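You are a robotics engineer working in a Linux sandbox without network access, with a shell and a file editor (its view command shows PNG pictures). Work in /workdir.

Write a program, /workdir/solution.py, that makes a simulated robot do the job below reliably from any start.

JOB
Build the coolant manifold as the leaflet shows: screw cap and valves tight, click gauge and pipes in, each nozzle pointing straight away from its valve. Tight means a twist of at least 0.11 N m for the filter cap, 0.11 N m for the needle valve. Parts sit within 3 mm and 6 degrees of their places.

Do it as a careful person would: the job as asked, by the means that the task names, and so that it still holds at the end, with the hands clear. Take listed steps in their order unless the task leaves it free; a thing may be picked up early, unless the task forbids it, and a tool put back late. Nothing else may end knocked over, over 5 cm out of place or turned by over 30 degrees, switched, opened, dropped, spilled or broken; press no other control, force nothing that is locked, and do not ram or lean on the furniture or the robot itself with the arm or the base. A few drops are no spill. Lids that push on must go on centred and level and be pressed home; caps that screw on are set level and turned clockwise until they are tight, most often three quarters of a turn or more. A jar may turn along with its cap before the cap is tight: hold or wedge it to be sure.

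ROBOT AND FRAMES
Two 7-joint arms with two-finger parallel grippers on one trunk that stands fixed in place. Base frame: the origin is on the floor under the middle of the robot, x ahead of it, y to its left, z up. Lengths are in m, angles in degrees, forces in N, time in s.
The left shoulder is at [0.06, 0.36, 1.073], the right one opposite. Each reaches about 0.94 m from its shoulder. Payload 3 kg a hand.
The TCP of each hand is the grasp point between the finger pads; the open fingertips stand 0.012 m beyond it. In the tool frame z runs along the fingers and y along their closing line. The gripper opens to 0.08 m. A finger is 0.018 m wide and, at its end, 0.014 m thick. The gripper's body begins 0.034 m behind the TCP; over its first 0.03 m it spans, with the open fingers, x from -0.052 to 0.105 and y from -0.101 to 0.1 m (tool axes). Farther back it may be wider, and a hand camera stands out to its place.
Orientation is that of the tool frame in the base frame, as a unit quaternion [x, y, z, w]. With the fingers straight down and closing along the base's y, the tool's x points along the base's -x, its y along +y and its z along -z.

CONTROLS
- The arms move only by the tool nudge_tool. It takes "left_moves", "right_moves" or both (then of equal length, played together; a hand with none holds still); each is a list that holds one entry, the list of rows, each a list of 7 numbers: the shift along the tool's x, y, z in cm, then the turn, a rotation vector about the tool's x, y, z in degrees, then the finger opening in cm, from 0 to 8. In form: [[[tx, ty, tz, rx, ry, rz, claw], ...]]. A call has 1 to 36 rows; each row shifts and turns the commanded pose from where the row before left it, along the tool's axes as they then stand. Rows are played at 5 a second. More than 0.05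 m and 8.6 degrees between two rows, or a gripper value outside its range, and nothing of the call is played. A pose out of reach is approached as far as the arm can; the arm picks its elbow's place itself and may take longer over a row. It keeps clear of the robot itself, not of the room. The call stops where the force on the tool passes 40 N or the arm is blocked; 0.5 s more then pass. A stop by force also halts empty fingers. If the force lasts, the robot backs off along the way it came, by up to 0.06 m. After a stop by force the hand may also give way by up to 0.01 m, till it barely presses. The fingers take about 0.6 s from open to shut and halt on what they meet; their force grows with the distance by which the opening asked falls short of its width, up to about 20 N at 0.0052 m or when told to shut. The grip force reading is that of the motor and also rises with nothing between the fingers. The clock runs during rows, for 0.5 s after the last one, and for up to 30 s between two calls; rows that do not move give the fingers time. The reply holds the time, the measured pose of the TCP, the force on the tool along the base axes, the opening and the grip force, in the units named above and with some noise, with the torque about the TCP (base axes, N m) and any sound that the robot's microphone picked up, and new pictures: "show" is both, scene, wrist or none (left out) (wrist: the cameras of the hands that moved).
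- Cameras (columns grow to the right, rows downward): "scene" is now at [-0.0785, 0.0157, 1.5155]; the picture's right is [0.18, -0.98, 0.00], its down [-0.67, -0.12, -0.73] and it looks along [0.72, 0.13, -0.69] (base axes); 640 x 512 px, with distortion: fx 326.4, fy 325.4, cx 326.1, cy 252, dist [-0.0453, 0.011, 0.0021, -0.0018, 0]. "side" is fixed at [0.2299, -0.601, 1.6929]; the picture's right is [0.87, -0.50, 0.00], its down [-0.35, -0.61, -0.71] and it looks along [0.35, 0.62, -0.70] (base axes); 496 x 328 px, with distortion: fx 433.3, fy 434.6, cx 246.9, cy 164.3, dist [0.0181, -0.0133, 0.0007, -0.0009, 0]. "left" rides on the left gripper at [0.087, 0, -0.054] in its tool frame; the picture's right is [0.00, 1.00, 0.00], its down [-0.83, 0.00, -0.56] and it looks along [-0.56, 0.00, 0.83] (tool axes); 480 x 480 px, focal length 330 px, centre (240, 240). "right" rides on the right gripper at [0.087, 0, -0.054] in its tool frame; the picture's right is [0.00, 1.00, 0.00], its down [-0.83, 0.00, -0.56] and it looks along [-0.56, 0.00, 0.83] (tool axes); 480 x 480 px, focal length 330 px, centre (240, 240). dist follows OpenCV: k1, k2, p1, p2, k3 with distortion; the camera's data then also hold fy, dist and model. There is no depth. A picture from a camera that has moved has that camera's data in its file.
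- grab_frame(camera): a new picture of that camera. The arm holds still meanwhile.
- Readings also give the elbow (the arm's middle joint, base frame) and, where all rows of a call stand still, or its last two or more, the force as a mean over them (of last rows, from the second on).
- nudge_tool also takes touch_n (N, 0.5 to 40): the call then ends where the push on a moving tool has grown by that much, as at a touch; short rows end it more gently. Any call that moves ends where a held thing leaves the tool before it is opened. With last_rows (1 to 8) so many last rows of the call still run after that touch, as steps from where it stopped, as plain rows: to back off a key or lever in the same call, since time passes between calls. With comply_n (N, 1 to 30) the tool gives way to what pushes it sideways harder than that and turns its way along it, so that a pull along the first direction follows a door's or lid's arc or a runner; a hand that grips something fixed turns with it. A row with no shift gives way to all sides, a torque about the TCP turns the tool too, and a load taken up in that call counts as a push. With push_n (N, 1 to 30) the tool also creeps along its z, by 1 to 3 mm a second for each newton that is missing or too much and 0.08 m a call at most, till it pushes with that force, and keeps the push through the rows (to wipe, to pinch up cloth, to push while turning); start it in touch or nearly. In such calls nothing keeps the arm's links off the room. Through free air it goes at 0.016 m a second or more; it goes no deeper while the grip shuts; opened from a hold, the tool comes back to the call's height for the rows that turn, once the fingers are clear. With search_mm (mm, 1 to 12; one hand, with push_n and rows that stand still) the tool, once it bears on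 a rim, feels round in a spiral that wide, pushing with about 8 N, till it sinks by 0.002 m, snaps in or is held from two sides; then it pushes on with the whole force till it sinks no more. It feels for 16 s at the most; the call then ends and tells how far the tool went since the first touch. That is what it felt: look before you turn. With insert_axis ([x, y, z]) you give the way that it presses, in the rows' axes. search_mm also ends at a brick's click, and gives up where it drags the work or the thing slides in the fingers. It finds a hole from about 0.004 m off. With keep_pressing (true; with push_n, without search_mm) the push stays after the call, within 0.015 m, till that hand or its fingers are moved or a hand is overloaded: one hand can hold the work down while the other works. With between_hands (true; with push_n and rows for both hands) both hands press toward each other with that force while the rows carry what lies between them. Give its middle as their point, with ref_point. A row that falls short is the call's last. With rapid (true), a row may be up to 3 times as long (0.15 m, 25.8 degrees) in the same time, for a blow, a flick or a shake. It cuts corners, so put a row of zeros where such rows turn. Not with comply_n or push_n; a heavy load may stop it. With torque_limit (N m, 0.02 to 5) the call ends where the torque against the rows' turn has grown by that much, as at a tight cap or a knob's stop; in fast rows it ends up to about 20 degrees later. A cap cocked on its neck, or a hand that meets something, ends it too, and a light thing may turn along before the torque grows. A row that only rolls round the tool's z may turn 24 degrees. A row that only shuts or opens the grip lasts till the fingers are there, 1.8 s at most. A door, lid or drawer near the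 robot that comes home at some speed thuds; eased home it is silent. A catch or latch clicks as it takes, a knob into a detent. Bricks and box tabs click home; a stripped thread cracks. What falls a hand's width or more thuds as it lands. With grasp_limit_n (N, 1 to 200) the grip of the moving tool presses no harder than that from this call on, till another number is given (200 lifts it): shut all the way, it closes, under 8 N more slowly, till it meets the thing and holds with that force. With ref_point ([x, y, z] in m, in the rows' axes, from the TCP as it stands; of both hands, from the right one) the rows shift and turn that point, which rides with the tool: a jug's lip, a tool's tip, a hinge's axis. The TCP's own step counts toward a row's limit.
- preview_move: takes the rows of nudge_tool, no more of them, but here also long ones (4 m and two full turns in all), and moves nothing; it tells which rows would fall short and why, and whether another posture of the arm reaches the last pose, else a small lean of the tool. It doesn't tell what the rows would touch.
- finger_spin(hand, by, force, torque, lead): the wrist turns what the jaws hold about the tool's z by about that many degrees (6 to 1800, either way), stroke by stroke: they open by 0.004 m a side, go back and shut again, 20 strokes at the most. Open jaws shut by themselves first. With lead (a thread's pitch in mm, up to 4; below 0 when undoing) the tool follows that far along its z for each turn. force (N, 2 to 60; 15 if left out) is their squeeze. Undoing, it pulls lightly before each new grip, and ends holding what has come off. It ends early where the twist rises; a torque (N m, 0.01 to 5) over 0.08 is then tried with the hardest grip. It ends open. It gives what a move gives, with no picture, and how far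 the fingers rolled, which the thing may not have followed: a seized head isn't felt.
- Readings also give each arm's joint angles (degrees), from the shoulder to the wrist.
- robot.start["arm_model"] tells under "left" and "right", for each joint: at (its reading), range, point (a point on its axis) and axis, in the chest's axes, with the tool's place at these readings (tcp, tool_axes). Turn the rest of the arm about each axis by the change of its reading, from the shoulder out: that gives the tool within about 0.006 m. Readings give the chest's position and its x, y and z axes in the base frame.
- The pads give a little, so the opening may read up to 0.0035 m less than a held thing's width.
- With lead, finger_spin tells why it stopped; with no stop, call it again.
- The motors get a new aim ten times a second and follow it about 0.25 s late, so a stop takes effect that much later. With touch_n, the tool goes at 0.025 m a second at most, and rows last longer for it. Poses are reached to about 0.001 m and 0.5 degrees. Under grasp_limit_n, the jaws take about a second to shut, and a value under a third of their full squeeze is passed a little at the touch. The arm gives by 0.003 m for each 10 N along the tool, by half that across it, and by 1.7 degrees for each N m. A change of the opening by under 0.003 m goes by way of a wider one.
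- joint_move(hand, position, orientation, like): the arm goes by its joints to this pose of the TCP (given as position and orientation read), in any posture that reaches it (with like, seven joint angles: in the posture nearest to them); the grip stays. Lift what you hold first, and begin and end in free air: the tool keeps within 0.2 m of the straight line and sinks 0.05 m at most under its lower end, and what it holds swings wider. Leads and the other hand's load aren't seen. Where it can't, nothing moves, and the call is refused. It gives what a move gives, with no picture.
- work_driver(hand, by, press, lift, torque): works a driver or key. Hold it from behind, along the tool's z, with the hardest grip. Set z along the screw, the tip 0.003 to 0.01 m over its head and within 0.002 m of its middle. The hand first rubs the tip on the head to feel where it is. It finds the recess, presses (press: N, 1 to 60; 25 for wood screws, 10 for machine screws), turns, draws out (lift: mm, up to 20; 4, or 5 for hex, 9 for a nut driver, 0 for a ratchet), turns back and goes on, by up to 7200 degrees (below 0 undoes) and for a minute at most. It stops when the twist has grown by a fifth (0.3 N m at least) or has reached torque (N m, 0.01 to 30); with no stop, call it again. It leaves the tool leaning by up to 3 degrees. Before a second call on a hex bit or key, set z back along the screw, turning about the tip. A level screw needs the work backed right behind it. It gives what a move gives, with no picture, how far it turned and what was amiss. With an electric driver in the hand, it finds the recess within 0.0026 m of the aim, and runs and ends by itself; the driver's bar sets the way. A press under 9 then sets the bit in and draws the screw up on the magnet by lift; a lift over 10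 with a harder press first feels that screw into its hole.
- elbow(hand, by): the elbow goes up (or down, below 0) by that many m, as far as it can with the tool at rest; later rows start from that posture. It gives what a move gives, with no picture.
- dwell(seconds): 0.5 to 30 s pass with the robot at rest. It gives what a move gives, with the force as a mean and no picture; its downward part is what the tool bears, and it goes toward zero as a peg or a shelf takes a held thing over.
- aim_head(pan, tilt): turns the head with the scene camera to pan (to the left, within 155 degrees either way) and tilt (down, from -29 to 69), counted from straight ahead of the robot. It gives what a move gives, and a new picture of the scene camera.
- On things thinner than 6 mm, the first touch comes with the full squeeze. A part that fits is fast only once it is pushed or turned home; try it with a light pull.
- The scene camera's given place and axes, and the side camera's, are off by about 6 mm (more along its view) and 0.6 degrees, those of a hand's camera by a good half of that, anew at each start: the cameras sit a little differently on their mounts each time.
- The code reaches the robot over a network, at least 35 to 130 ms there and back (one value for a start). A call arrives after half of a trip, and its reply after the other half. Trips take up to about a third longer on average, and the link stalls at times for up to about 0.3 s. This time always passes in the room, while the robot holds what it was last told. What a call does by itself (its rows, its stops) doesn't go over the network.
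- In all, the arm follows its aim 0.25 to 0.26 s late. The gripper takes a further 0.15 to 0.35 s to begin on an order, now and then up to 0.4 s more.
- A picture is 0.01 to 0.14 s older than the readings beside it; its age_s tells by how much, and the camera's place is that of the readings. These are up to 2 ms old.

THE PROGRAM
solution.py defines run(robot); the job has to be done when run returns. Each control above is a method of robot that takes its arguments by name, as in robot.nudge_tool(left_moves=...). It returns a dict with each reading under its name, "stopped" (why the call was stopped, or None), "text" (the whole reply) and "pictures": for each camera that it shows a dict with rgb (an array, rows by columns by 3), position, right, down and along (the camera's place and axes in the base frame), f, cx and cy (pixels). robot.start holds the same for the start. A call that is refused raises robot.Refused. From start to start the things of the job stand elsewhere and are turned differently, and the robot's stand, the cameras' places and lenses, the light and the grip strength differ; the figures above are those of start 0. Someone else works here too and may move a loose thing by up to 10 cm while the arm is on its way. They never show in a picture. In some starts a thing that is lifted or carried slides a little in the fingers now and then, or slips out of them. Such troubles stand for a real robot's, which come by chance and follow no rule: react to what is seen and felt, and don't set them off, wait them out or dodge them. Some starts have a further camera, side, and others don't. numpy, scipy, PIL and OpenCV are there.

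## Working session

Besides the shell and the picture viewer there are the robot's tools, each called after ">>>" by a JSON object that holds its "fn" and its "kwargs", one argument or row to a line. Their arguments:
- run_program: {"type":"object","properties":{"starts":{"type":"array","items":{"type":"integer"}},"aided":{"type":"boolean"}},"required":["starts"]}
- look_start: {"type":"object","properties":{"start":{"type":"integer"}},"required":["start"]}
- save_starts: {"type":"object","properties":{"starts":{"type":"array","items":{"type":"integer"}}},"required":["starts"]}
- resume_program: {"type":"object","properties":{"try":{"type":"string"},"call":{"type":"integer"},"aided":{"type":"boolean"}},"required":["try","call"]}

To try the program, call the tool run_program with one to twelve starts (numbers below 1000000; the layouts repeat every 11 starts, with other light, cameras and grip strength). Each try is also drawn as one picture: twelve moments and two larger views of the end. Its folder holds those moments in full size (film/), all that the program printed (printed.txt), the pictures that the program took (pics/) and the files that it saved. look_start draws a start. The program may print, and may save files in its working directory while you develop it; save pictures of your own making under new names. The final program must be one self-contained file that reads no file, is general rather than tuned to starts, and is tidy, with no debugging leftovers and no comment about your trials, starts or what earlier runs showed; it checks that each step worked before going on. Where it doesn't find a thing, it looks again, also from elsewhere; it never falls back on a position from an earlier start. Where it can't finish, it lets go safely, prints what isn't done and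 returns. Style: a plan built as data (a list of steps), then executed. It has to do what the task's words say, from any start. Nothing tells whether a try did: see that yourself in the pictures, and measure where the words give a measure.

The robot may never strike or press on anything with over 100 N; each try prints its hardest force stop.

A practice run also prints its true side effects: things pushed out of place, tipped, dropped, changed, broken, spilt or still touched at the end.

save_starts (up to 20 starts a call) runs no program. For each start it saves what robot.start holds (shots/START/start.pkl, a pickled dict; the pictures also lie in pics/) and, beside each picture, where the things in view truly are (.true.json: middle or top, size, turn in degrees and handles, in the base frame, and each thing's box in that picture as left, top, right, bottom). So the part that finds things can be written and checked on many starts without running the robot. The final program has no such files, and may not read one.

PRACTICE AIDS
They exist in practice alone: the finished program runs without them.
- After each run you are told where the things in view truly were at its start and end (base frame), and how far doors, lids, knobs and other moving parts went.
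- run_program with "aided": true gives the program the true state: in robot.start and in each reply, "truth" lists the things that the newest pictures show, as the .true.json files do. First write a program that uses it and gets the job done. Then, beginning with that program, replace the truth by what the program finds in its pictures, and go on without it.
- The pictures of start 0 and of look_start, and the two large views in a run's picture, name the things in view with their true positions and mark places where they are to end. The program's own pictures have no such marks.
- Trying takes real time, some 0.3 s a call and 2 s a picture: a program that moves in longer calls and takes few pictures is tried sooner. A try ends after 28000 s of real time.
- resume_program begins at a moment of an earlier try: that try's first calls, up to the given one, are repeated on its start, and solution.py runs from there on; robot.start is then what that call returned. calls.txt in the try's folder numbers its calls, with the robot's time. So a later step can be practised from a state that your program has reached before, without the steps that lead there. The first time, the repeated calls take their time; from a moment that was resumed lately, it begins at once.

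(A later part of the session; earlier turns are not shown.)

```bash
cd /workdir; cat src/50_build.py
```

```text
# ---------------------------------------------------------------- building

# The spots at which a foot is tried for its hole, in mm along the pads and across them.
HOPS = [(0, 0), (0.7, 0), (-0.7, 0), (2, 0), (-2, 0), (0.6, 1.2), (-0.6, -1.2), (3.4, 0), (-3.4, 0),
        (-1, 1.2), (1, -1.2), (5, 0), (-5, 0), (2.6, 1.3), (-2.6, -1.3), (-2.6, 1.3), (2.6, -1.3)]


class Builder(Scout):
    """Does the steps of the plan."""

    def __init__(self, robot):
        super().__init__(robot)
        self.served = []
        self.tries = 0
        self.troubles = (Setback, robot.Refused, ValueError, IndexError)  # the last two: a fit with too little to go on

    # ---- the hand's small moves

    def feel(self, arm, goal, force, step=2.5 * MM):
        """Goes straight to a pose unless it touches something; tells whether it did."""
        stopped = arm.play(arm.rows([goal], step) + arm.still(1), touch_n=force)
        log("feel", str(stopped)[:20], arm.force)
        if stopped and "as much as was asked" not in stopped:
            raise Setback("the %s arm stopped: %s" % (arm.side, stopped))
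        return bool(stopped)

    def press(self, arm, force, rows, **options):
        arm.play(rows, push_n=force, insert_axis=(-UP @ arm.tool[:3, :3]).tolist(), **options)
        log("press", arm.reply["stopped"], arm.force, arm.heard)

    def close_on(self, arm, tool, width, slack=2.5 * MM, thin=False):
        """Comes down to a pose with the fingers open and shuts them on something of a known width.

        For a thin thing that lies flat, the fingertips go on down until they graze what it lies on.
        """
        arm.settle(raised(tool, arm.tool[2, 3]), 1.2 * MM)
        arm.missed.append(tool)
        if not self.feel(arm, shifted(tool, 1.5 * MM * UP), 5, 4 * MM):
            arm.settle(tool)
            if thin:
                self.feel(arm, shifted(tool, -3.5 * MM * UP), 2, 0.7 * MM)
                log("graze", (arm.tool - tool)[2, 3] / MM)
        elif arm.tool[2, 3] > tool[2, 3] + 2.5 * MM:
            raise Setback("the fingers met something on their way down")
        if abs(arm.grip(0) - width) > slack:
            raise Setback("the fingers closed to %.1f mm instead of %.1f" % (arm.width / MM, width / MM))
        arm.missed.pop()

    def square_up(self, arm, tool):
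        """Shuts the pads a second time, as a pipe that was taken askew is still a little askew after the first."""
        arm.grip(arm.width + 4 * MM)
        arm.settle(tool)
        arm.grip(0)

    def let_go(self, arm, play=3.5 * MM, rise=HOVER):
        self.held = None
        arm.grip(arm.width + 2 * play)
        for goal in self.bench.way_out(arm, rise):
            with falling_short():
                arm.move(goal, step=0.012)

    # ---- the block

    def grip_block(self, grasp):
        arm, block = grasp.arm, self.bench.block
        on_block = inverse(block.frame) @ grasp.tool
        arm.opening = OPEN
        self.go(arm, shifted(grasp.tool, 0.06 * UP))
        if not self.see_block([arm.look()]):
            raise Setback("the block is not where it was")
        self.close_on(arm, block.frame @ on_block, grasp.width, 3 * MM if grasp.sure else 9 * MM)
        self.held = Held(arm, block, inverse(arm.tool) @ block.frame, grasp.width)

    def release_block(self):
        arm = self.held.arm
        if lowest((arm.tool @ self.held.frame)[None], BLOCK.box)[0] > 1 * MM:
            self.feel(arm, shifted(arm.tool, (TABLE_Z - 4 * MM - (arm.tool @ self.held.frame)[2, 3]) * UP), 7, 1.5 * MM)
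        frame = arm.tool @ self.held.frame
        self.bench.set_block(pose(frame[:3, 3] * [1, 1, 0] + TABLE_Z * UP, turn(UP, heading(frame[:3, 0]))))
        self.let_go(arm, 0.01, 0.06)

    def place_block(self, steps, clear_of=None):
        """Sees to it that the block lies where the hands can work on it, and if need be well clear of a part."""
        bench = self.bench
        goals = bench.block_goals(steps, clear_of)
        carry_plan = None if goals and goals[0][0] is bench.block.frame else bench.plan_carry(goals, clear_of)
        staying = [served for frame, served, _ in goals if frame is bench.block.frame]
        if carry_plan:
            grasp, goal, served = carry_plan
            arm = grasp.arm
            log("carry", grasp.cost, goal, grasp.tool, served)
            self.grip_block(grasp)
            arm.move(shifted(arm.tool, BLOCK_LIFT * UP), step=3 * MM)
            log("lifted", arm.force, arm.reply[arm.side + "_ft_torque"])
            self.travel(arm, shifted(goal, BLOCK_LIFT * UP), [*bench.mounted(), clear_of])
            self.release_block()
            self.served = steps[:served]
            self.find_block()
        elif staying:
            self.served = steps[:staying[0]]
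        else:
            pull = bench.plan_pull()
            if not pull:
                raise Setback("there is no way to bring the block within reach")
            grasp, goal = pull
            log("pull", grasp.cost, goal, grasp.tool)
            self.grip_block(grasp)
            grasp.arm.move(shifted(grasp.arm.tool, goal[:3, 3] - grasp.tool[:3, 3]), step=6 * MM)
            self.release_block()
            self.find_block()

    # ---- the parts

    def choose_grasp(self, part, step):
        """A grasp that goes straight to the seat if there is one, else one that gets the part nearer to it."""
        bench = self.bench
        direct = [grasp for grasp in bench.grasps(part) if grasp.sure or step.facing is None]
        plan = bench.transfer(part, direct, bench.seat_frames(step))
        if part.step:
            plan = plan or bench.part_turn(part, direct, step)
        elif not plan or plan[0] > 9:
            grasps = bench.grasps(part, spare=True)
            other = bench.transfer(part, grasps, bench.seat_frames(step, True))
            plan = other if other and (not plan or other[0] + 4 < plan[0]) else plan
            for frames in () if plan else bench.standing_frames(part, step):
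                plan = plan or bench.transfer(part, grasps, frames)
            if not plan:
                bringers = [arm for arm in bench.arms if bench.raising_arms(part, step, arm)]
                return min((grasp for grasp in grasps if grasp.arm in bringers), default=None,
                           key=lambda grasp: grasp.cost + 4 * abs(grasp.frame[2, 2]) * (not part.kind.bent))
        return plan and plan[1]

    def take(self, part, step):
        """Measures a part from two sides and picks it up."""
        snap("take", self, part)
        grasp = self.choose_grasp(part, step)
        if not grasp:
            return self.make_room(part, step)
        arm, kind, planned, tool = grasp.arm, part.kind, part.frame, grasp.tool
        grip = carry(inverse(planned), carry(tool, 4 * MM * UP))
        if len(self.sightings[arm]) < 2:
            self.calibrate(arm, 0.17)
        views = self.look_at(part.middle, 0.24 if kind.bent else 0.19, 1 if part.upright else 2, arm,
                             unlike=(tool @ CAMERA_MOUNT)[:3, 2])
        for hovering in (False, True):
            if hovering:
                arm.opening = grasp.opening
                self.go(arm, shifted(tool, HOVER * UP))
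                views.append(arm.look())
            if views and not self.see_part(part, views):
                return self.find_part(part)
            if kind.bent or not grasp.sure:
                spin = part.frame[:3, :3] @ planned[:3, :3].T
            else:
                spin = swing(planned[:3, 2], part.frame[:3, 2])
            tool = pose(carry(part.frame, grip) - 4 * MM * spin @ grasp.tool[:3, 2], spin @ grasp.tool[:3, :3])
            tool = self.bench.above_floor(tool[None], grasp.opening, carry(part.frame, grip))[0]
            if np.linalg.norm(tool[:3, 3] - grasp.tool[:3, 3]) > 8 * MM or np.abs(spin - np.eye(3)).max() > 0.26:
                return None
        log("grasp", grasp.cost, arm.side, lean_of(tool), grasp.sure, grasp.width)
        slack = 2.5 * MM if abs(grasp.frame[1, 2]) < 0.5 or kind.bent else 8 * MM
        self.close_on(arm, tool, grasp.width, slack, kind.bent and not grasp.sure)
        if kind.bent and grasp.sure:
            self.square_up(arm, tool)
        view, shape = arm.look(), kind.shape.above(part.sunk)
        squared = (grasp.tool @ grasp.frame @ inverse(planned))[:3, :3]
        if grasp.sure:
            in_hand = between_pads(inverse(view.tool) @ part.frame, kind)
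        else:
            in_hand = inverse(view.tool) @ pivoted(part.frame, carry(part.frame, grip), squared)
            in_hand = shifted(in_hand, -LEFT * carry(in_hand, grip))
        axes = pad_axes(view.tool)
        nozzle_shows = kind.bent and in_hand[0, 0] > 0.3
        frame, quality = fit_shape(shape, view.tool @ in_hand, [view], [0.6, 0.2, 0.1, 0, 0.2, 2 * nozzle_shows],
                                   (2, 1, 0.7), axes, grip)
        if kind.bent and not grasp.sure:
            frame, quality = fit_hold(shape, frame, view)
        if kind is CAP:
            frame = right_way_round(kind, frame, [view])
        log("closed", quality, arm.width, arm.reply[arm.side + "_grip_force"], ((frame - view.tool @ in_hand)[:3, 3] @ axes / MM).round(1), angle_between(frame[:3, 0], (view.tool @ in_hand)[:3, 0]))
        dump("closed", arm, part, in_hand, view)
        if part.step and self.feel(arm, shifted(arm.tool, 5 * MM * UP), 3, 1 * MM):
            part.fast = True
            return self.let_go(arm)
        self.held, self.tries = Held(arm, part, inverse(view.tool) @ frame, arm.width, grasp.sure, shape, quality), 0
        rise = part.sunk + 15 * MM
        part.step, part.sunk = None, 0.0
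        return arm.move(shifted(arm.tool, rise * UP), step=6 * MM)

    def make_room(self, part, step):
        """For a part that can't be taken: shoves it into the open, or moves the block, and looks again."""
        hemmed_in = not part.upright and not self.bench.grasps(part, spare=True)
        plan = hemmed_in and (self.bench.plan_shove(part, 0.06) or self.bench.plan_shove(part, 0.035))
        if plan:
            self.shove(part, *plan)
        else:
            self.place_block(PLAN[PLAN.index(step):], None if part.step else part)
        if not part.step:
            self.find_part(part)
        raise Setback("there was no way to take the %s" % part.kind.name)

    def shove(self, part, arm, tool, opening, shift):
        """Sets the fingers down round or behind a part and slides it gently over the table."""
        log("drag", arm.side, tool, opening, shift)
        arm.opening = opening
        self.go(arm, shifted(tool, HOVER * UP))
        arm.settle(shifted(tool, HOVER * UP), 1.2 * MM)
        arm.missed.append(tool)
        if not self.feel(arm, shifted(tool, 1.5 * MM * UP), 3, 4 * MM):
            arm.settle(tool)
            arm.grip(0)
            self.feel(arm, shifted(tool, shift), 4, 4 * MM)
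            part.frame = shifted(part.frame, arm.tool[:3, 3] - tool[:3, 3] - (0.0 if opening else 0.014) * unit(shift))
        self.let_go(arm, 6 * MM if opening else 0.0)

    def tool_for(self, frame):
        return frame @ inverse(self.held.frame)

    def put(self, step):
        """Brings the held part to its seat, or, where that can't be done, to a better place on the table."""
        bench, held = self.bench, self.held
        snap("put", self, held.thing)
        ways = [False] * ((held.sure or step.facing is None) and self.tries < 3) + [True] * (self.tries < 4)
        for any_facing in ways:
            frames = bench.seat_frames(step, any_facing)
            cost = bench.put_costs(held.arm, held.thing, held.frame, held.width, frames)
            cost += 0.3 * angle_between((frames @ inverse(held.frame))[:, :3, 0], held.arm.tool[:3, 0]) / 180
            if held.sure and step.facing is not None:
                cost += bench.misturn(frames, step) / 15
            if np.isfinite(cost.min()):
                facing = heading((inverse(bench.block.frame) @ frames[cost.argmin()])[:3, 0])
                for_good = step.facing is None or not any_facing
                return self.insert(step if for_good else stopover(step), facing, for_good)
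        self.set_down(step)
        return self.find_part(held.thing)

    def set_down(self, step):
        """Stands the held part on a bare place, or lays it there."""
        arm, part, in_hand, width = self.held[:4]
        for frames in self.bench.standing_frames(part, step, arm):
            cost = self.bench.put_costs(arm, part, in_hand, width, frames)
            if np.isfinite(cost.min()):
                frame = frames[cost.argmin()]
                break
        else:
            frame = self.bench.lying_frame(self.held, step)
        if frame is None:
            raise Setback("there is no place to put the %s" % part.kind.name)
        log("set down", frame)
        self.go(arm, self.tool_for(shifted(frame, SLIDE * UP)))
        self.see_held(arm.look())
        if not self.feel(arm, self.tool_for(shifted(frame, 6 * MM * UP)), 3):
            self.feel(arm, self.tool_for(shifted(frame, -5 * MM * UP)), 1.5, 0.7 * MM)
        part.frame = shifted(frame, -2 * MM * UP)
        self.let_go(arm, 6 * MM)

    def foot(self):
        """The height of the held part's foot above the table, in mm."""
        return ((self.held.arm.tool @ self.held.frame)[2, 3] - TABLE_Z) / MM

    def lifted_to(self, height):
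        return shifted(self.held.arm.tool, (height - self.foot()) * MM * UP)

    def insert(self, step, facing, for_good):
        """Lets the held part down into its hole and, if it is held right for that, makes it fast."""
        bench = self.bench
        arm, part = self.held[:2]
        top = 54 if step.part is CAP else step.rim
        clear = top + SLIDE / MM

        def above(height):
            return self.tool_for(bench.block.frame @ seat(step, height, facing))

        self.go(arm, above(clear))
        view, planned = arm.look(), above(0)
        self.see_held(view)
        self.tries += 1
        if not self.see_block([view], 0.28) and self.tries == 1:
            return self.find_block()
        if np.linalg.norm((above(0) - planned)[:2, 3]) > 10 * MM:
            return None
        arm.heard = ""
        if step.fastening == "click":
            shift = self.find_mouth(above, step, self.see_foot(view))
            if shift is not None and for_good:
                self.click(shifted(above(step.rest - 7), shift), step)
            elif shift is not None:
                self.feel(arm, shifted(above(step.home), shift), 3, 1.5 * MM)
        else:
            self.approach(above(top + 6))
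            self.let_down(above(step.rest - 7), step)
        log("in", self.foot(), arm.heard)
        depth, slack = (step.rest, 4) if for_good else (step.home, 6)
        if "snap" not in arm.heard and not -5 < self.foot() - depth < slack:
            arm.move(self.lifted_to(clear), step=5 * MM)
            raise Setback("the %s doesn't go into its hole" % part.kind.name)
        part.step, part.fast = step, step.fastening == "drop" or "snap" in arm.heard
        self.seat_part(part, step.home if part.fast and for_good else step.rest, facing)
        if step.fastening == "screw" and lean_of(arm.tool) < 3 and carry(self.held.frame, part.kind.grip)[2] < 8 * MM:
            self.held = None
            return self.spin(arm, part)
        return self.let_go(arm)

    def approach(self, goal):
        """Comes down to a pose just above a hole."""
        arm = self.held.arm
        if self.feel(arm, goal, 6, 4 * MM):
            arm.move(shifted(arm.tool, 15 * MM * UP), step=5 * MM)
            arm.missed.append(goal)
            raise Setback("the hand met something on its way to the hole")
        arm.settle(goal, 0.4 * MM)

    def let_down(self, goal, step):
        """Lowers a round part until it bears, and feels for the hole if that is too early."""
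        arm = self.held.arm
        if self.feel(arm, goal, 3, 1.5 * MM):
            log("down", self.foot())
            if step.rest + 1.5 < self.foot() < step.rim - 1.5:
                self.press(arm, 7, arm.still(15))
            if self.foot() > step.rest + 1.8:
                self.press(arm, 8, arm.still(10), search_mm=4)
                log("searched", self.foot(), arm.reply["text"].split("first touch")[-1][:30])

    def find_mouth(self, above, step, aim):
        """Dips the held part's foot at spots round its aim until it sinks in; returns the shift to go on with, or None.

        A pipe would swing between the pads if its foot were dragged over the block, so it is lifted for each new spot.
        Even so a miss shifts it a little, so it is measured anew, with the touch telling how far down it hangs.
        """
        arm, height = self.held.arm, step.rim + 6
        axes = pad_axes(arm.tool)[:, :2]
        self.approach(shifted(above(height), aim))
        for hop in HOPS:
            shift = aim + axes @ hop * MM
            arm.settle(shifted(above(height), shift), 0.4 * MM)
            dipped = shifted(above(max(step.rim - 8, step.home + 3)), shift)
            touched = self.feel(arm, dipped, 7 if self.held.sure else 4, 1 * MM)
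            log("hop", hop, self.foot(), ((arm.tool - above(self.foot()))[:3, 3] @ axes / MM).round(1), (shift @ axes / MM).round(1))
            if not touched or self.foot() < step.rim - 4:
                return axes[:, 1] * (shift @ axes[:, 1]) if step.part.bent else shift
            if self.held.sure and self.foot() < step.rim + 3:
                frame = shifted(arm.tool @ self.held.frame, 0.7 * (step.rim - 1 - self.foot()) * MM * UP)
                self.held = self.held._replace(frame=inverse(arm.tool) @ frame)
            height = self.foot() + 3
            arm.move(self.lifted_to(height))
            if not self.held.sure:
                self.see_held(arm.look())
            elif step.part.bent:
                aim = self.see_foot(arm.look())
        return None

    def click(self, goal, step):
        """Pushes the held part home. A pipe that jams half way may hang aslant, so it is tried at other slants."""
        arm, upright = self.held.arm, goal @ self.held.frame
        for slant in (0, 4, -4, 8, -8) if step.part.bent else (0,):
            spin = turn(goal[:3, 1], slant)
            slanted = pose(upright[:3, 3], spin @ upright[:3, :3]) @ inverse(self.held.frame)
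            if slant:
                arm.move(self.lifted_to(step.rim - 5), step=2 * MM)
                arm.move(shifted(slanted, (self.foot() - step.rest + 7) * MM * UP), twist=1.0)
            if self.feel(arm, slanted, 3, 1.5 * MM) and self.foot() > step.rest + 1.5:
                self.press(arm, 7, arm.still(15))
            log("down", self.foot(), slant)
            if "snap" in arm.heard or self.foot() < step.rest + 4:
                break
        for force in (10, 16):
            if "snap" not in arm.heard and -5 < self.foot() - step.rest < 4:
                self.press(arm, force, arm.still(10))

    def seat_part(self, part, height, facing=None):
        part.frame = self.bench.block.frame @ seat(part.step, height, facing)
        part.sunk = max(0.0, (38 if part.kind is STRAINER else 30) - height) * MM

    def screw(self, part):
        """Takes a part that sits on its thread with the hand upright, and screws it tight."""
        bench, kind = self.bench, part.kind
        tools = pose(carry(part.frame, kind.grip) + 4 * MM * UP, hand_axes(np.arange(0, 360, 15.0)))
        opening = kind.width + 12 * MM
        costs = np.array([bench.rate(arm, tools, opening, bench.obstacles(part), HOVER) + 0.5 * (arm is not self.busy)
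                          for arm in bench.arms])
        if not np.isfinite(costs.min()):
            self.served = []
            raise Setback("the %s is out of reach for screwing" % kind.name)
        side, index = np.unravel_index(costs.argmin(), costs.shape)
        arm, on_block = bench.arms[side], inverse(bench.block.frame) @ tools[index]
        arm.opening = opening
        self.go(arm, shifted(tools[index], HOVER * UP))
        if not self.see_block([arm.look()]):
            return self.find_block()
        self.close_on(arm, bench.block.frame @ on_block, kind.width)
        return self.spin(arm, part)

    def spin(self, arm, part):
        step = part.step
        for _ in range(3):
            reply = arm.note(self.robot.finger_spin(hand=arm.side, by=1800, force=15, torque=TWIST, lead=step.lead))
            log("spin", reply["stopped"], reply.get("fingers rolled"), reply.get("strokes"), arm.tool[:3, 3], arm.width, arm.heard)
            if reply["stopped"]:
                break
        arm.opening = arm.width
        part.fast = "torque asked for" in str(reply["stopped"])
        self.seat_part(part, step.home if part.fast else step.rest)
        self.let_go(arm, 2 * MM)

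    def check(self, part):
        """Looks whether a part sits at its place, and notes how it does sit."""
        bench, step = self.bench, part.step
        views = self.look_at(part.middle, 0.21, 1, self.busy, off_plumb=40.0)
        if not self.see_block(views, without=part):
            self.find_block()
            views = self.look_at(part.middle, 0.21, 1, off_plumb=40.0)
            self.see_block(views, without=part)
        if part.kind is STRAINER:
            return None if strainer_shows(part.frame, views) else self.find_part(part)
        freedom = [0.3, 0.3, 4, 0, 0, 10 * part.kind.bent]
        frame, quality = fit_shape(part.kind.shape.above(part.sunk), part.frame, views, freedom, (5, 3, 2, 1, 1))
        if part.kind.bent and quality < 0.5:
            turned = fit_standing(part.kind, part.sunk, part.frame, views, np.arange(-60, 61, 4.0), freedom)
            frame, quality = turned if turned[1] > quality else (frame, quality)
        log("check", quality, frame, part.frame)
        dump("check", self.busy, part, part.frame, views[0])
        if quality <= 0.28:
            return self.find_part(part)
        frame = frame if quality > GOOD_FIT else part.frame
        part.frame = read_dial(frame, views) if part.kind is GAUGE else frame
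        off = inverse(bench.block.frame @ seat(step, step.home)) @ part.frame
        log("off", off[2, 3], heading(off[:3, 0]))
        part.fast &= bool(off[2, 3] < 2.5 * MM)
        if part.fast and part.kind.bent and step in PLAN and abs(heading(off[:3, 0])) > 6:
            print("Not right: the %s has clicked in %.0f degrees askew" % (part.kind.name, abs(heading(off[:3, 0]))))
        return None

    def part_for(self, step):
        bench = self.bench
        if self.held:
            return self.held.thing
        own = [part for part in bench.mounted() if part.step.title == step.title]
        loose = [part for part in bench.parts if part.kind is step.part and not part.step]
        hole = carry(bench.block.frame, seat(step, 0)[:3, 3])
        loose.sort(key=lambda part: np.inf if part.frame is None else np.linalg.norm(part.middle - hole))
        return (own or loose)[0]

    def advance(self, step):
        """Does the next thing that a step needs; tells whether the step is done."""
        part = self.part_for(step)
        if self.held:
            self.put(step)
        elif part.frame is None:
            self.find_part(part)
        elif step not in self.served:
            self.place_block(PLAN[PLAN.index(step):])
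        elif part.step and step.fastening == "screw":
            self.screw(part)
        elif not (part.step is step and part.fast):
            self.take(part, step)
        if part.step and not self.held:
            self.check(part)
        return part.step is step and part.fast

    def recover(self):
        """After a setback: notes what is still in the hand, frees the hand if it is empty, and finds the block."""
        arm = self.busy
        if not arm:
            return
        held = self.held
        arm.grip(0 if held else arm.opening)
        if held and held.thing is self.bench.block:
            self.release_block()
        elif not held or arm.width < held.width - 4 * MM:
            self.let_go(arm, 5 * MM if not held else 0.0)
            if held:
                self.find_fallen(held.thing, arm.tool @ held.frame)
        self.find_block()

    def find_fallen(self, part, frame):
        """Looks for a part that has left the fingers. Over the neck, the strainer may have fallen into its place."""
        step, part.frame = PLAN[0], frame
        if part.kind is not step.part or np.linalg.norm((self.bench.block.frame @ seat(step, 0) - frame)[:2, 3]) > 0.03:
            return self.find_part(part)
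        part.step, part.fast = step, True
        self.seat_part(part, step.home)
        return self.check(part)

    def persist(self, work):
        """Repeats a piece of work until it is done, recovering from a few setbacks; tells whether it got done."""
        setbacks, upset = 0, False
        for _ in range(60):
            try:
                if upset:
                    self.recover()
                upset = False
                if work():
                    return True
            except self.troubles as trouble:
                print("  setback: %s" % str(trouble).split(";")[0][:110])
                log("SETBACK", trouble)
                setbacks, upset = setbacks + 1, True
                if setbacks > 14:
                    break
        return False

    def withdraw(self):
        """Puts down whatever is still held, and takes the hand away."""
        arm = self.busy
        for action in (lambda: self.held.thing is self.bench.block and self.release_block(),
                       lambda: self.set_down(PLAN[0]),
                       lambda: self.feel(arm, shifted(arm.tool, (TABLE_Z - arm.tool[2, 3]) * UP), 3)):
            with contextlib.suppress(*self.troubles):
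                if self.held:
                    action()
        with contextlib.suppress(*self.troubles):
            if self.held:
                self.let_go(arm)
            if arm:
                self.park(arm)


def run(robot):
    builder = Builder(robot)
    to_do = list(PLAN)
    if builder.persist(builder.survey):
        while to_do and builder.persist(lambda: builder.advance(to_do[0])):
            log("Done: " + to_do[0].title)
            del to_do[0]
    builder.withdraw()
    if to_do:
        print("Not done: " + "; ".join(step.title for step in to_do))
```

```bash
cd /workdir; sed -n 1,400p src/30_bench.py
```

```text
# ---------------------------------------------------------------- what is where, and where a hand can go

HAND = np.array([[(-12, -101, -42), (12, 101, -34)], [(-21, -102, -64), (21, 102, -42)],
                 [(-34, -104, -115), (34, 104, -64)], [(-55, -55, -260), (55, 55, -115)],
                 [(-53, -18, -86), (-20, 18, -44)], [(68, -24, -92), (110, 24, -47)]]) * MM
WRIST = np.array([(0, -70, 0), (40, 70, 0)]) * MM
MOVE_COST, RISE_COST = 3.0, 50.0
BLOCK_LIFT, PART_LIFT, PART_MARGIN = 10 * MM, 22 * MM, 12 * MM
SLIDE = PART_LIFT + 4 * MM  # how much lower than it was taken a part may come to hang
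HOVER = 45 * MM
MOST_LEAN = 86.0
PLUMB = np.array([[0, 0, 0], [0, 0, 1.0]])

# frame: the thing's frame on the tool once the pads have shut.
# sure: the grasp tells how the part is turned about its axis, so that the part can be made fast from it.
Grasp = namedtuple("Grasp", "cost arm tool frame width opening sure")
# frame: the held thing's frame on the tool. shape, quality: what the camera saw of it when it was taken.
Held = namedtuple("Held", "arm thing frame width sure shape quality", defaults=(None,) * 4)


def box_gap(frames, box, points):
    """For each frame, the least distance between points and a box that rides in it."""
    if not len(points):
        return np.full(len(frames), np.inf)
    into, points = np.float32(inverse(frames)), np.float32(points)
    middle, half = np.float32(box.mean(-2)).reshape(-1, 3), np.float32(np.ptp(box, axis=-2) / 2).reshape(-1, 3)
    gaps = []
    for chunk in np.array_split(into, 1 + len(into) * len(points) // 100000):
        local = chunk[:, :3, :3] @ points.T + chunk[:, :3, 3:]
        gaps.append(np.min([(np.maximum(abs(local - m[:, None]) - h[:, None], 0) ** 2).sum(1).min(1, initial=9)
                            for m, h in zip(middle, half)], 0))
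    return np.sqrt(np.concatenate(gaps))


def box_lift(frames, box, points, margin):
    """For each frame, how far it has to rise for its boxes to pass over the points with a margin."""
    into, points = np.float32(inverse(frames)), np.float32(points)
    local = into[:, :3, :3] @ points.T + into[:, :3, 3:]
    up = np.where(abs(into[:, :3, 2:3]) < 1e-4, np.float32(1e-4), into[:, :3, 2:3])
    lifts = []
    for low, high in np.float32(np.sort(box.reshape(-1, 2, 3), 1) + [[-margin], [margin]]):
        near, far = (local - low[:, None]) / up, (local - high[:, None]) / up
        enter, leave = np.minimum(near, far).max(1), np.maximum(near, far).min(1)
        lifts.append(np.where(enter < leave, leave, -1).max(1, initial=-1))
    return np.max(lifts, 0)


def lowest(frames, box):
    """For each frame, the height of the lowest corner of its boxes above the table."""
    up = frames[:, 2, :3]
    middle, half = box.mean(-2).reshape(-1, 3), np.ptp(box, axis=-2).reshape(-1, 3) / 2
    return (up @ middle.T - abs(up) @ half.T).min(1) + frames[:, 2, 3] - TABLE_Z


def finger_boxes(opening):
    finger = np.array([[(-9.5, 0, -12), (9.5, 15, 12.3)], [(-11, 2, -34), (11, 27, -12)]]) * MM + LEFT * opening / 2
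    return np.vstack([finger, finger * [1, -1, 1]])


def hand_boxes(opening):
    return np.vstack([HAND, finger_boxes(opening)])


def hand_gap(tools, opening, points, arm=None):
    """For each tool pose, the room between points and the hand, with the wrist if the arm is given."""
    if len(tools) and len(points):
        middle = tools[:, :3, 3].mean(0)
        reach = 0.33 + np.linalg.norm(tools[:, :3, 3] - middle, axis=1).max()
        points = points[np.linalg.norm(points - middle, axis=1) < reach]
    gap = box_gap(tools, hand_boxes(opening), points)
    if arm:
        back, z = tools[:, :3, 3] - 0.207 * tools[:, :3, 2], tools[:, :3, 2]
        inward = arm.model.shoulder + 0.15 * UP - back
        inward = unit(inward - z * np.sum(inward * z, 1, keepdims=True))
        wrist = pose(back + 0.088 * inward, np.stack([inward, np.cross(z, inward), z], -1))
        gap = np.minimum(gap, np.minimum(box_gap(wrist, WRIST, points), lowest(wrist, WRIST)) - 0.06)
    return gap


def clearance(arm, tools, opening, points, held=None, level=0.0):
    """Likewise with what the hand holds, and with the table up to a level."""
    gap = np.minimum(hand_gap(tools, opening, points, arm), lowest(tools, hand_boxes(opening)) - level)
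    if held:
        frames, box = tools @ held.frame, held.thing.kind.box
        gap = np.minimum(gap, np.minimum(box_gap(frames, box, points), lowest(frames, box) - level))
    return gap


def lean_of(tools):
    return angle_between(tools[..., :3, 2], -UP)


def pad_axes(tool):
    """Level along the pads, across them, and up."""
    return np.column_stack([unit(np.cross(tool[:3, 1], UP)), tool[:3, 1], UP])


def between_pads(frame, kind):
    """A standing part's frame on the tool once the pads have centred it and squared it up."""
    z = unit(frame[:3, 2] * [1, 0, 1])
    x = frame[:3, 0] * [1, not kind.bent, 1]
    x = unit(x - z * (x @ z))
    axes = np.column_stack([x, np.cross(z, x), z])
    touch = UP * inverse(frame)[2, 3]
    return pose(carry(frame, touch) * [1, 0, 1] - axes @ touch, axes)


def axes_across(line, on_ends):
    """Tool axes from above with the pads on both sides of a line, or on its two ends."""
    if on_ends:
        closing = unit(line * [1, 1, 0]) * np.array([[1], [-1]])[:2 * (abs(line[2]) < 0.5)]
    else:
        closing = turn(line, np.arange(0, 360, 12.0)) @ unit(np.cross(line, UP + 1e-6 * AHEAD))
        closing = closing[abs(closing[:, 2]) < 0.45]
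    index, lean = combinations(range(len(closing)), (0, -10, 10, -20, 20, -27, 27, -35, 35, -45, 45, -55, 55, -65, 65))
    y = closing[index.astype(int)]
    z = (turn(y, lean) @ unit(y * y[:, 2:] - UP)[..., None])[..., 0]
    return np.stack([np.cross(y, z), y, z], -1)


def raising_hold(kind):
    """The frame on the tool of a part that was taken off the bare table for standing it up."""
    rest = next(rest for rest, _ in kind.rests if abs(rest[2, 2]) < 0.5)
    tool = pose(carry(rest, kind.holds[0][0]), hand_axes(heading(-rest[:3, 2]), 20 if kind.bent else 27))
    return inverse(shifted(tool, UP * max(0.0, 1.3 * MM - lowest(tool[None], hand_boxes(kind.width))[0]))) @ rest


class Thing:
    """A thing on the table. step is the step whose hole it sits in, sunk how much of its foot is hidden."""

    def __init__(self, kind, frame=None, sunk=0.0):
        self.kind, self.frame, self.sunk, self.step, self.fast = kind, frame, sunk, None, False

    @property
    def upright(self):
        return angle_between(self.frame[:3, 2], UP) < 12

    @property
    def middle(self):
        return carry(self.frame, self.kind.box.mean(0))


class Bench:
    """What the robot knows of the table, and the plans that follow from it. Nothing here moves."""

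    def __init__(self, arms, table, leaflet):
        self.arms, self.table = arms, table
        self.leaflet = np.vstack([leaflet + height * UP for height in np.arange(0.01, 0.32, 0.025)])
        self.block = Thing(BLOCK)
        self.holders = []
        self.unknown = TALL.box[1, 2] + 0.01
        self.parts = [Thing(step.part) for step in PLAN]

    def mounted(self):
        return [part for part in self.parts if part.step]

    def set_block(self, frame):
        for part in self.mounted():
            part.frame = frame @ inverse(self.block.frame) @ part.frame
        self.block.frame = frame

    def block_shape(self, without=None):
        """The block as it looks by now."""
        parts = [part for part in self.mounted() if part is not without]
        filled = [part.step.hole for part in self.mounted()]
        shape = sum((marks for hole, marks in HOLES.items() if hole not in filled), BLOCK.shape)
        for part in parts:
            shape += part.kind.shape.above(part.sunk).placed(inverse(self.block.frame) @ part.frame)
        return shape

    @staticmethod
    def points(things):
        known = [thing for thing in things if thing.frame is not None]
        return np.vstack([np.zeros((0, 3))] + [carry(thing.frame, thing.kind.points) for thing in known])

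    def other_parts(self, *without):
        """The shape of all the parts that are known but these."""
        return sum((part.kind.shape.above(part.sunk).placed(part.frame) for part in self.parts
                    if part.frame is not None and part not in without), Shape())

    def obstacles(self, *without):
        things = [self.block] + self.holders + self.parts
        return np.vstack([self.leaflet, self.points(thing for thing in things if thing not in without)])

    def table_margin(self, points):
        on_table = carry(inverse(self.table), points.reshape(-1, 3))[:, :2]
        return np.min(np.array(TABLE_SIZE) / 2 - abs(on_table), 1).reshape(points.shape[:-1])

    def block_margin(self, frames):
        return self.table_margin(carry(frames, np.column_stack(combinations((-115, 115), (-32, 32), [0])) * MM)).min(1)

    def floor(self, place, reach):
        """The height above the table of the highest flat top within reach of a place."""
        plates = [plate for plate in [self.block] + self.holders
                  if np.all(abs(carry(inverse(plate.frame), place)[:2]) < plate.kind.size[:2] / 2 + reach)]
        return max((plate.kind.size[2] for plate in plates), default=0.0)

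    def vacancy(self, without):
        """A test of whether a place is over the table, not behind the leaflet, and not taken by a known thing."""
        fittings = carry(self.block.frame, BLOCK.fittings)
        taken = np.vstack([self.obstacles(self.block, *self.holders, *without), fittings])
        foot = cv2.convexHull(np.float32(self.leaflet[:, :2])) if len(self.leaflet) else None

        def is_free(place):
            return ((foot is None or cv2.pointPolygonTest(foot, tuple(place[:2]), False) < 0)
                    and self.table_margin(place) > -0.01 and place[2] > TABLE_Z + self.floor(place, -2 * MM)
                    and np.linalg.norm(taken - place, axis=1).min() > 8 * MM)
        return is_free

    def buried(self, kind, frame):
        """Whether a part would reach deeper into the block than any hole lets it."""
        local = carry(inverse(self.block.frame) @ frame, kind.points)
        return np.all(abs(local) < BLOCK.size * [0.48, 0.45, 0.25], 1).any()

    def route(self, arm, start, goal, opening, points, held=None, highest=0.3):
        """The lowest clear way between two poses, or None. With the block it rather goes round things than over."""
        def room(tools):
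            return clearance(arm, tools, opening, points, held)

        def clear(tools):
            off = tools[:, None] - ends
            away = np.linalg.norm(off[..., :2, 3], axis=-1) + 0.05 * np.linalg.norm(off[..., :3, 0], axis=-1)
            return np.all(room(tools) >= np.minimum((at_ends + 0.1 * away).min(1), 8 * MM if with_block else 20 * MM))

        ends, with_block = np.stack([start, goal]), held and held.thing is self.block
        at_ends = 0.8 * room(ends)
        way = arm.between(start, goal, 0.02)
        half = way[len(way) // 2]
        detours = [[], [pose(half[:3, 3], hand_axes(split_axes(half)[1]))]]
        if with_block:
            aside = toward(heading(goal[:3, 3] - start[:3, 3]) + 90)
            detours += [[pose(half[:3, 3] + far * aside, frame[:3, :3])]
                        for far in (0, 0.05, -0.05, 0.11, -0.11) for frame in (start, goal, half)]
        for rise in (0, 0.02, 0.04, 0.06, 0.09, 0.12, 0.16, 0.22, 0.3):
            level = min(start[2, 3], goal[2, 3]) + rise
            for detour in detours if rise <= highest else ():
                way = [raised(point, level) for point in (start, *detour, goal)]
                if any(self.table_margin(point[:3, 3]) < 0.06 for point in detour) and held:
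                    continue
                tools = np.concatenate([arm.between(a, b, 0.015) for a, b in zip(way, way[1:])])
                if clear(tools[::4]) and clear(tools) and arm.model.passes([*tools[1::2], *way[1:]]):
                    return way[int(level <= start[2, 3]):] + [goal] * int(level > goal[2, 3])
        return None

    def low_route(self, arm, start, goal, points, held):
        """A way on which a held part stays low and off the table's edge, so that a slip does little harm; or None."""
        hand, box = hand_boxes(held.width), held.thing.kind.box
        points = points[np.argsort(-points[:, 2])]
        tops = points[np.unique((points[:, :2] / (6 * MM)).round(), axis=0, return_index=True)[1]]

        def leg(a, b):
            tools = arm.between(a, b, 0.015)
            parts = tools @ held.frame
            near = tops[box_gap(pose(tops), PLUMB, tools[::3, :3, 3] * [1, 1, 0] + UP) < 0.25]
            lift = np.max([box_lift(tools, hand, near, PART_MARGIN), PART_MARGIN - lowest(tools, hand),
                           box_lift(parts, box, near, PART_MARGIN) + SLIDE - PART_MARGIN,
                           PART_LIFT - lowest(parts, box)], 0)
            return shifted(tools, lift[:, None] * UP)

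        asides = [np.zeros(3), *0.07 * toward(np.arange(0, 360, 45.0))]
        outs = [(shifted(start, aside), leg(start, shifted(start, aside))) for aside in asides]
        backs = [(shifted(goal, aside), leg(shifted(goal, aside), goal)) for aside in asides]
        ways, first = [], leg(start, start)
        for (out, leaving), (back, coming) in itertools.product(outs, backs):
            way = np.concatenate([first, leaving, leg(out, back), coming])
            index = np.arange(len(way))
            ramps = way[:, 2, 3] - 0.015 * np.maximum(0, abs(index - index[:, None]) - 1)
            way[:, 2, 3] = np.max([ramps.max(1), start[2, 3] - 0.015 * index, goal[2, 3] - 0.015 * index[::-1]], 0)
            parts = way @ held.frame
            risk = lowest(parts, box) + 0.03 + 0.2 * ramp(self.table_margin(parts[:, :3, 3]), 0.07, 0.0)
            ways.append((risk.sum() + 10 * risk.max(), way))
        for _, way in sorted(ways, key=lambda entry: entry[0])[:12]:
            if arm.model.passes(way) and hand_gap(way, held.width, points, arm).min() > 5 * MM:
                return [*way, goal]
        return None

    def way_out(self, arm, rise):
        """The way on which opened fingers leave a thing: straight up, or first back where they might catch under it."""
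        depths = np.array([25, 35, 45, 0] if lean_of(arm.tool) > 56 else [0, 25, 35, 45])
        backs, rises = arm.tool @ pose(-depths[:, None] * MM * UP), np.linspace(0, rise, 12)[:, None] * UP
        ways = [np.concatenate([arm.between(arm.tool, back, 4 * MM), shifted(back, rises)]) for back in backs]
        points = self.obstacles()
        gaps = [hand_gap(way, arm.width, points).min() * arm.model.passes(way[::6]) for way in ways]
        back = backs[np.argmax(np.minimum(gaps, 0.8 * min(5 * MM, hand_gap(arm.tool[None], arm.width, points)[0])))]
        if np.abs(back - arm.tool).max() > 1e-6: log("way out", np.linalg.norm((back - arm.tool)[:3, 3]))
        return [back] * (not np.allclose(back, arm.tool)) + [shifted(back, rise * UP)]

    def rate(self, arm, tools, opening, points, rise, gap_needed=2.5 * MM):
        """The cost of poses that the hand comes down to from above; infinite where it can't."""
        cost = np.where(lowest(tools, hand_boxes(opening)) > 1 * MM, arm.model.strain(tools) + arm.doubt(tools), np.inf)
        for height in (0, rise / 3, rise * 2 / 3, rise):
            live = np.flatnonzero(np.isfinite(cost))
            gap = hand_gap(shifted(tools[live], height * UP), opening, points, arm)
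            cost[live] += np.where(gap > gap_needed, (0.6 if height else 2.0) * ramp(gap, 10 * MM, 0) ** 2, np.inf)
        live = np.flatnonzero(np.isfinite(cost))
        cost[live] += 0.3 * arm.model.strain(shifted(tools[live], rise * UP))
        return cost

    def viewpoints(self, arm, target, distance, count, held, off_plumb=32.0, facing=None, unlike=None):
        """Poses from which the hand's camera sees a target, as different as is comfortable."""
        bearing = float(arm.model.bearing(target))
        yaw, lean, span = combinations(bearing + np.arange(-180, 180, 15), (-25, -12, 0, 12, 25, 40), (1, 1.3, 1.7))
        camera = pose(axes=hand_axes(yaw, lean, bearing)) @ CAMERA_MOUNT
        aim = unit(camera[:, :3, 2] - 0.08 * camera[:, :3, 1])
        tools = pose(target - aim * distance * span[:, None] - camera[:, :3, 3], hand_axes(yaw, lean, bearing))
        cost = arm.model.strain(tools) + ((angle_between(aim, -UP) - off_plumb) / 20) ** 2
        cost += (lean / 40) ** 2 + 4 * (span - 1)
        cost += 0 if facing is None else (wrap(yaw - facing) / 40) ** 2
        cost += 0.2 * (wrap(yaw - split_axes(arm.tool)[1]) / 180) ** 2
        live = np.flatnonzero(np.isfinite(cost))
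        points = self.obstacles(held.thing) if held else self.obstacles()
        cost[live[clearance(arm, tools[live], OPEN, points, held, self.unknown) < 0.025]] = np.inf
        chosen = []
        for _ in range(count):
            if unlike is not None:
                cost += 6 * ramp(angle_between(aim, unlike), 48, 0) ** 2
            if np.isfinite(cost.min()):
                chosen.append((cost.min(), tools[cost.argmin()]))
                unlike = aim[cost.argmin()]
                cost[cost.argmin()] = np.inf
        return chosen

    def above_floor(self, tools, opening, grip):
        """Tool poses raised until the fingers clear what a part lies on."""
        floor = self.floor(grip, 10 * MM)
        floor = floor + 1.2 * MM if 0 < floor < grip[2] - TABLE_Z else 0.0
        return shifted(tools, UP * np.maximum(0, floor + 1.3 * MM - lowest(tools, hand_boxes(opening)))[:, None])

    def holds(self, part, points, spare, twists):
        """Sets of tool axes for a part, each with its cost, point, width, and the part's frame as the pads shut.

        A pipe can be taken askew, as the pads turn it in its hole or on what it lies on.
        """
        kind, frame = part.kind, part.frame
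        if not part.upright:
            near, holds = KDTree(points), kind.holds if spare else kind.holds[:1]
            for (rank, (point, axis, width)), twist in itertools.product(enumerate(holds), twists):
                spins = turn(UP, np.linspace(0, twist, 5))
                turned = np.array([pivoted(frame, carry(frame, point), spin) for spin in spins])
                rubs = (near.query(carry(turned, kind.points))[0] < 3 * MM).sum(1)
                axes = axes_across(turned[-1, :3, 2 if axis is None else axis], axis is None)
                extra = min(rank, 1) + (axis is None) + abs(twist) / 25 + 4 * ramp(rubs.max() - rubs[0], 2, 12)
                yield axes, extra + (axes[:, 2, 1] / 0.3) ** 2, point, width, turned[-1], twist
        elif kind.bent:
            spout = np.array([[0, kind.box[0, 1], kind.box[1, 2] - 12 * MM], kind.box[1] + 0.06 * UP])
            for twist in (0, -12, 12, -24, 24, -36, 36, -50, 50):
                turned = frame @ pose(axes=turn(UP, np.linspace(0, twist, 6)))
                if not twist or box_gap(turned, spout, points).min() > 5 * MM:
                    nozzle = turned[-1, :3, 0]
                    axes = hand_axes(*combinations(heading(nozzle) + np.array([0, 180]), np.arange(-50, 51, 5)))
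                    hides_foot = axes[:, :, 0] @ nozzle > 0
                    extra = abs(twist) / 40 + (1.5 if kind is SHORT else 0.5) * hides_foot
                    yield axes, extra, kind.grip, kind.width, turned[-1], twist
        else:
            leans = (0, -10, 10, -20, 20, -30, 30, -40, 40, -48, 48)
            axes = hand_axes(*combinations(heading(frame[:3, 0]) + np.arange(0, 360, 15), leans))
            yield axes, 0.0, kind.grip, kind.width, frame, 0

    def grasps(self, part, without=(), spare=False):
        """The ways to take a part where it is, the best first; with spare, also the makeshift ones."""
        kind, frame = part.kind, part.frame
        points, own = self.obstacles(part, *without), carry(frame, kind.points)
        loose_pipe, found = kind.bent and not part.upright, []
        rounds = [(0,)] + [(-18, 18, -35, 35, -50, 50)] * (spare and loose_pipe)
        for twists, (play, tight) in itertools.product(rounds, ((7 * MM, 0.0), (4 * MM, 1.0), (2 * MM, 2.5))):
            for axes, extra, point, width, taken, twist in self.holds(part, points, spare, twists):
                grip = carry(taken, point)
                opening = width + 2 * MM + 2 * play + 26 * MM * math.tan(math.radians(abs(twist)))
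                tools = self.above_floor(pose(grip - 4 * MM * axes[:, :, 2], axes), opening, grip)
                tilt = angle_between(-axes[:, :, 2], frame[:3, 2])
                base = tight + extra + (np.minimum(tilt, 90) / 40) ** 2 + (lean_of(tools) / 60) ** 2 + 0.5 * (tilt > 5)
                fine = hand_gap(tools, opening, own) > 1.5 * MM
                fine &= abs(carry(inverse(tools), grip)).max(1, initial=0) < 10.5 * MM
                if loose_pipe:
                    fine &= hand_gap(tools, width + 4 * MM, carry(taken, kind.points)) > 0.5 * MM
                    base += 4 * ramp(lean_of(tools), 40, 65)
                tools, base = tools[fine], base[fine]
                for arm in self.arms:
                    costs = base + self.rate(arm, tools, opening, points, HOVER, min(2.5 * MM, play / 2))
                    for cost, tool in zip(costs[np.isfinite(costs)], tools[np.isfinite(costs)]):
                        in_hand = between_pads(inverse(tool) @ taken, kind) if part.upright else inverse(tool) @ taken
                        found.append(Grasp(cost, arm, tool, in_hand, width, opening, part.upright))
            if found and min(grasp.cost for grasp in found) < (2.5 if part.upright else 5.0) + tight + 3 * any(twists):
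                break
        return sorted(found, key=lambda grasp: grasp.cost)

    def put_costs(self, arm, part, in_hand, width, frames):
        """The costs of bringing a held part to each of the frames."""
        tools = frames @ inverse(in_hand)
        cost = self.rate(arm, tools, width + 7 * MM, self.obstacles(part), 0.05, 1.5 * MM)
        return np.where(lean_of(tools) < MOST_LEAN, cost + 1.5 * ramp(lean_of(tools), 55, MOST_LEAN) ** 2, np.inf)

    def seat_frames(self, step, any_facing=False):
        step = stopover(step) if any_facing else step
        facings = np.arange(0, 360, 15.0) if step.facing is None or any_facing else np.array([step.facing], float)
        return self.block.frame @ seat(step, step.home, facings)

    def transfer(self, part, grasps, frames):
        """The best grasp that also lets the part down at one of the frames: (cost, grasp), or None."""
        groups = {}
```

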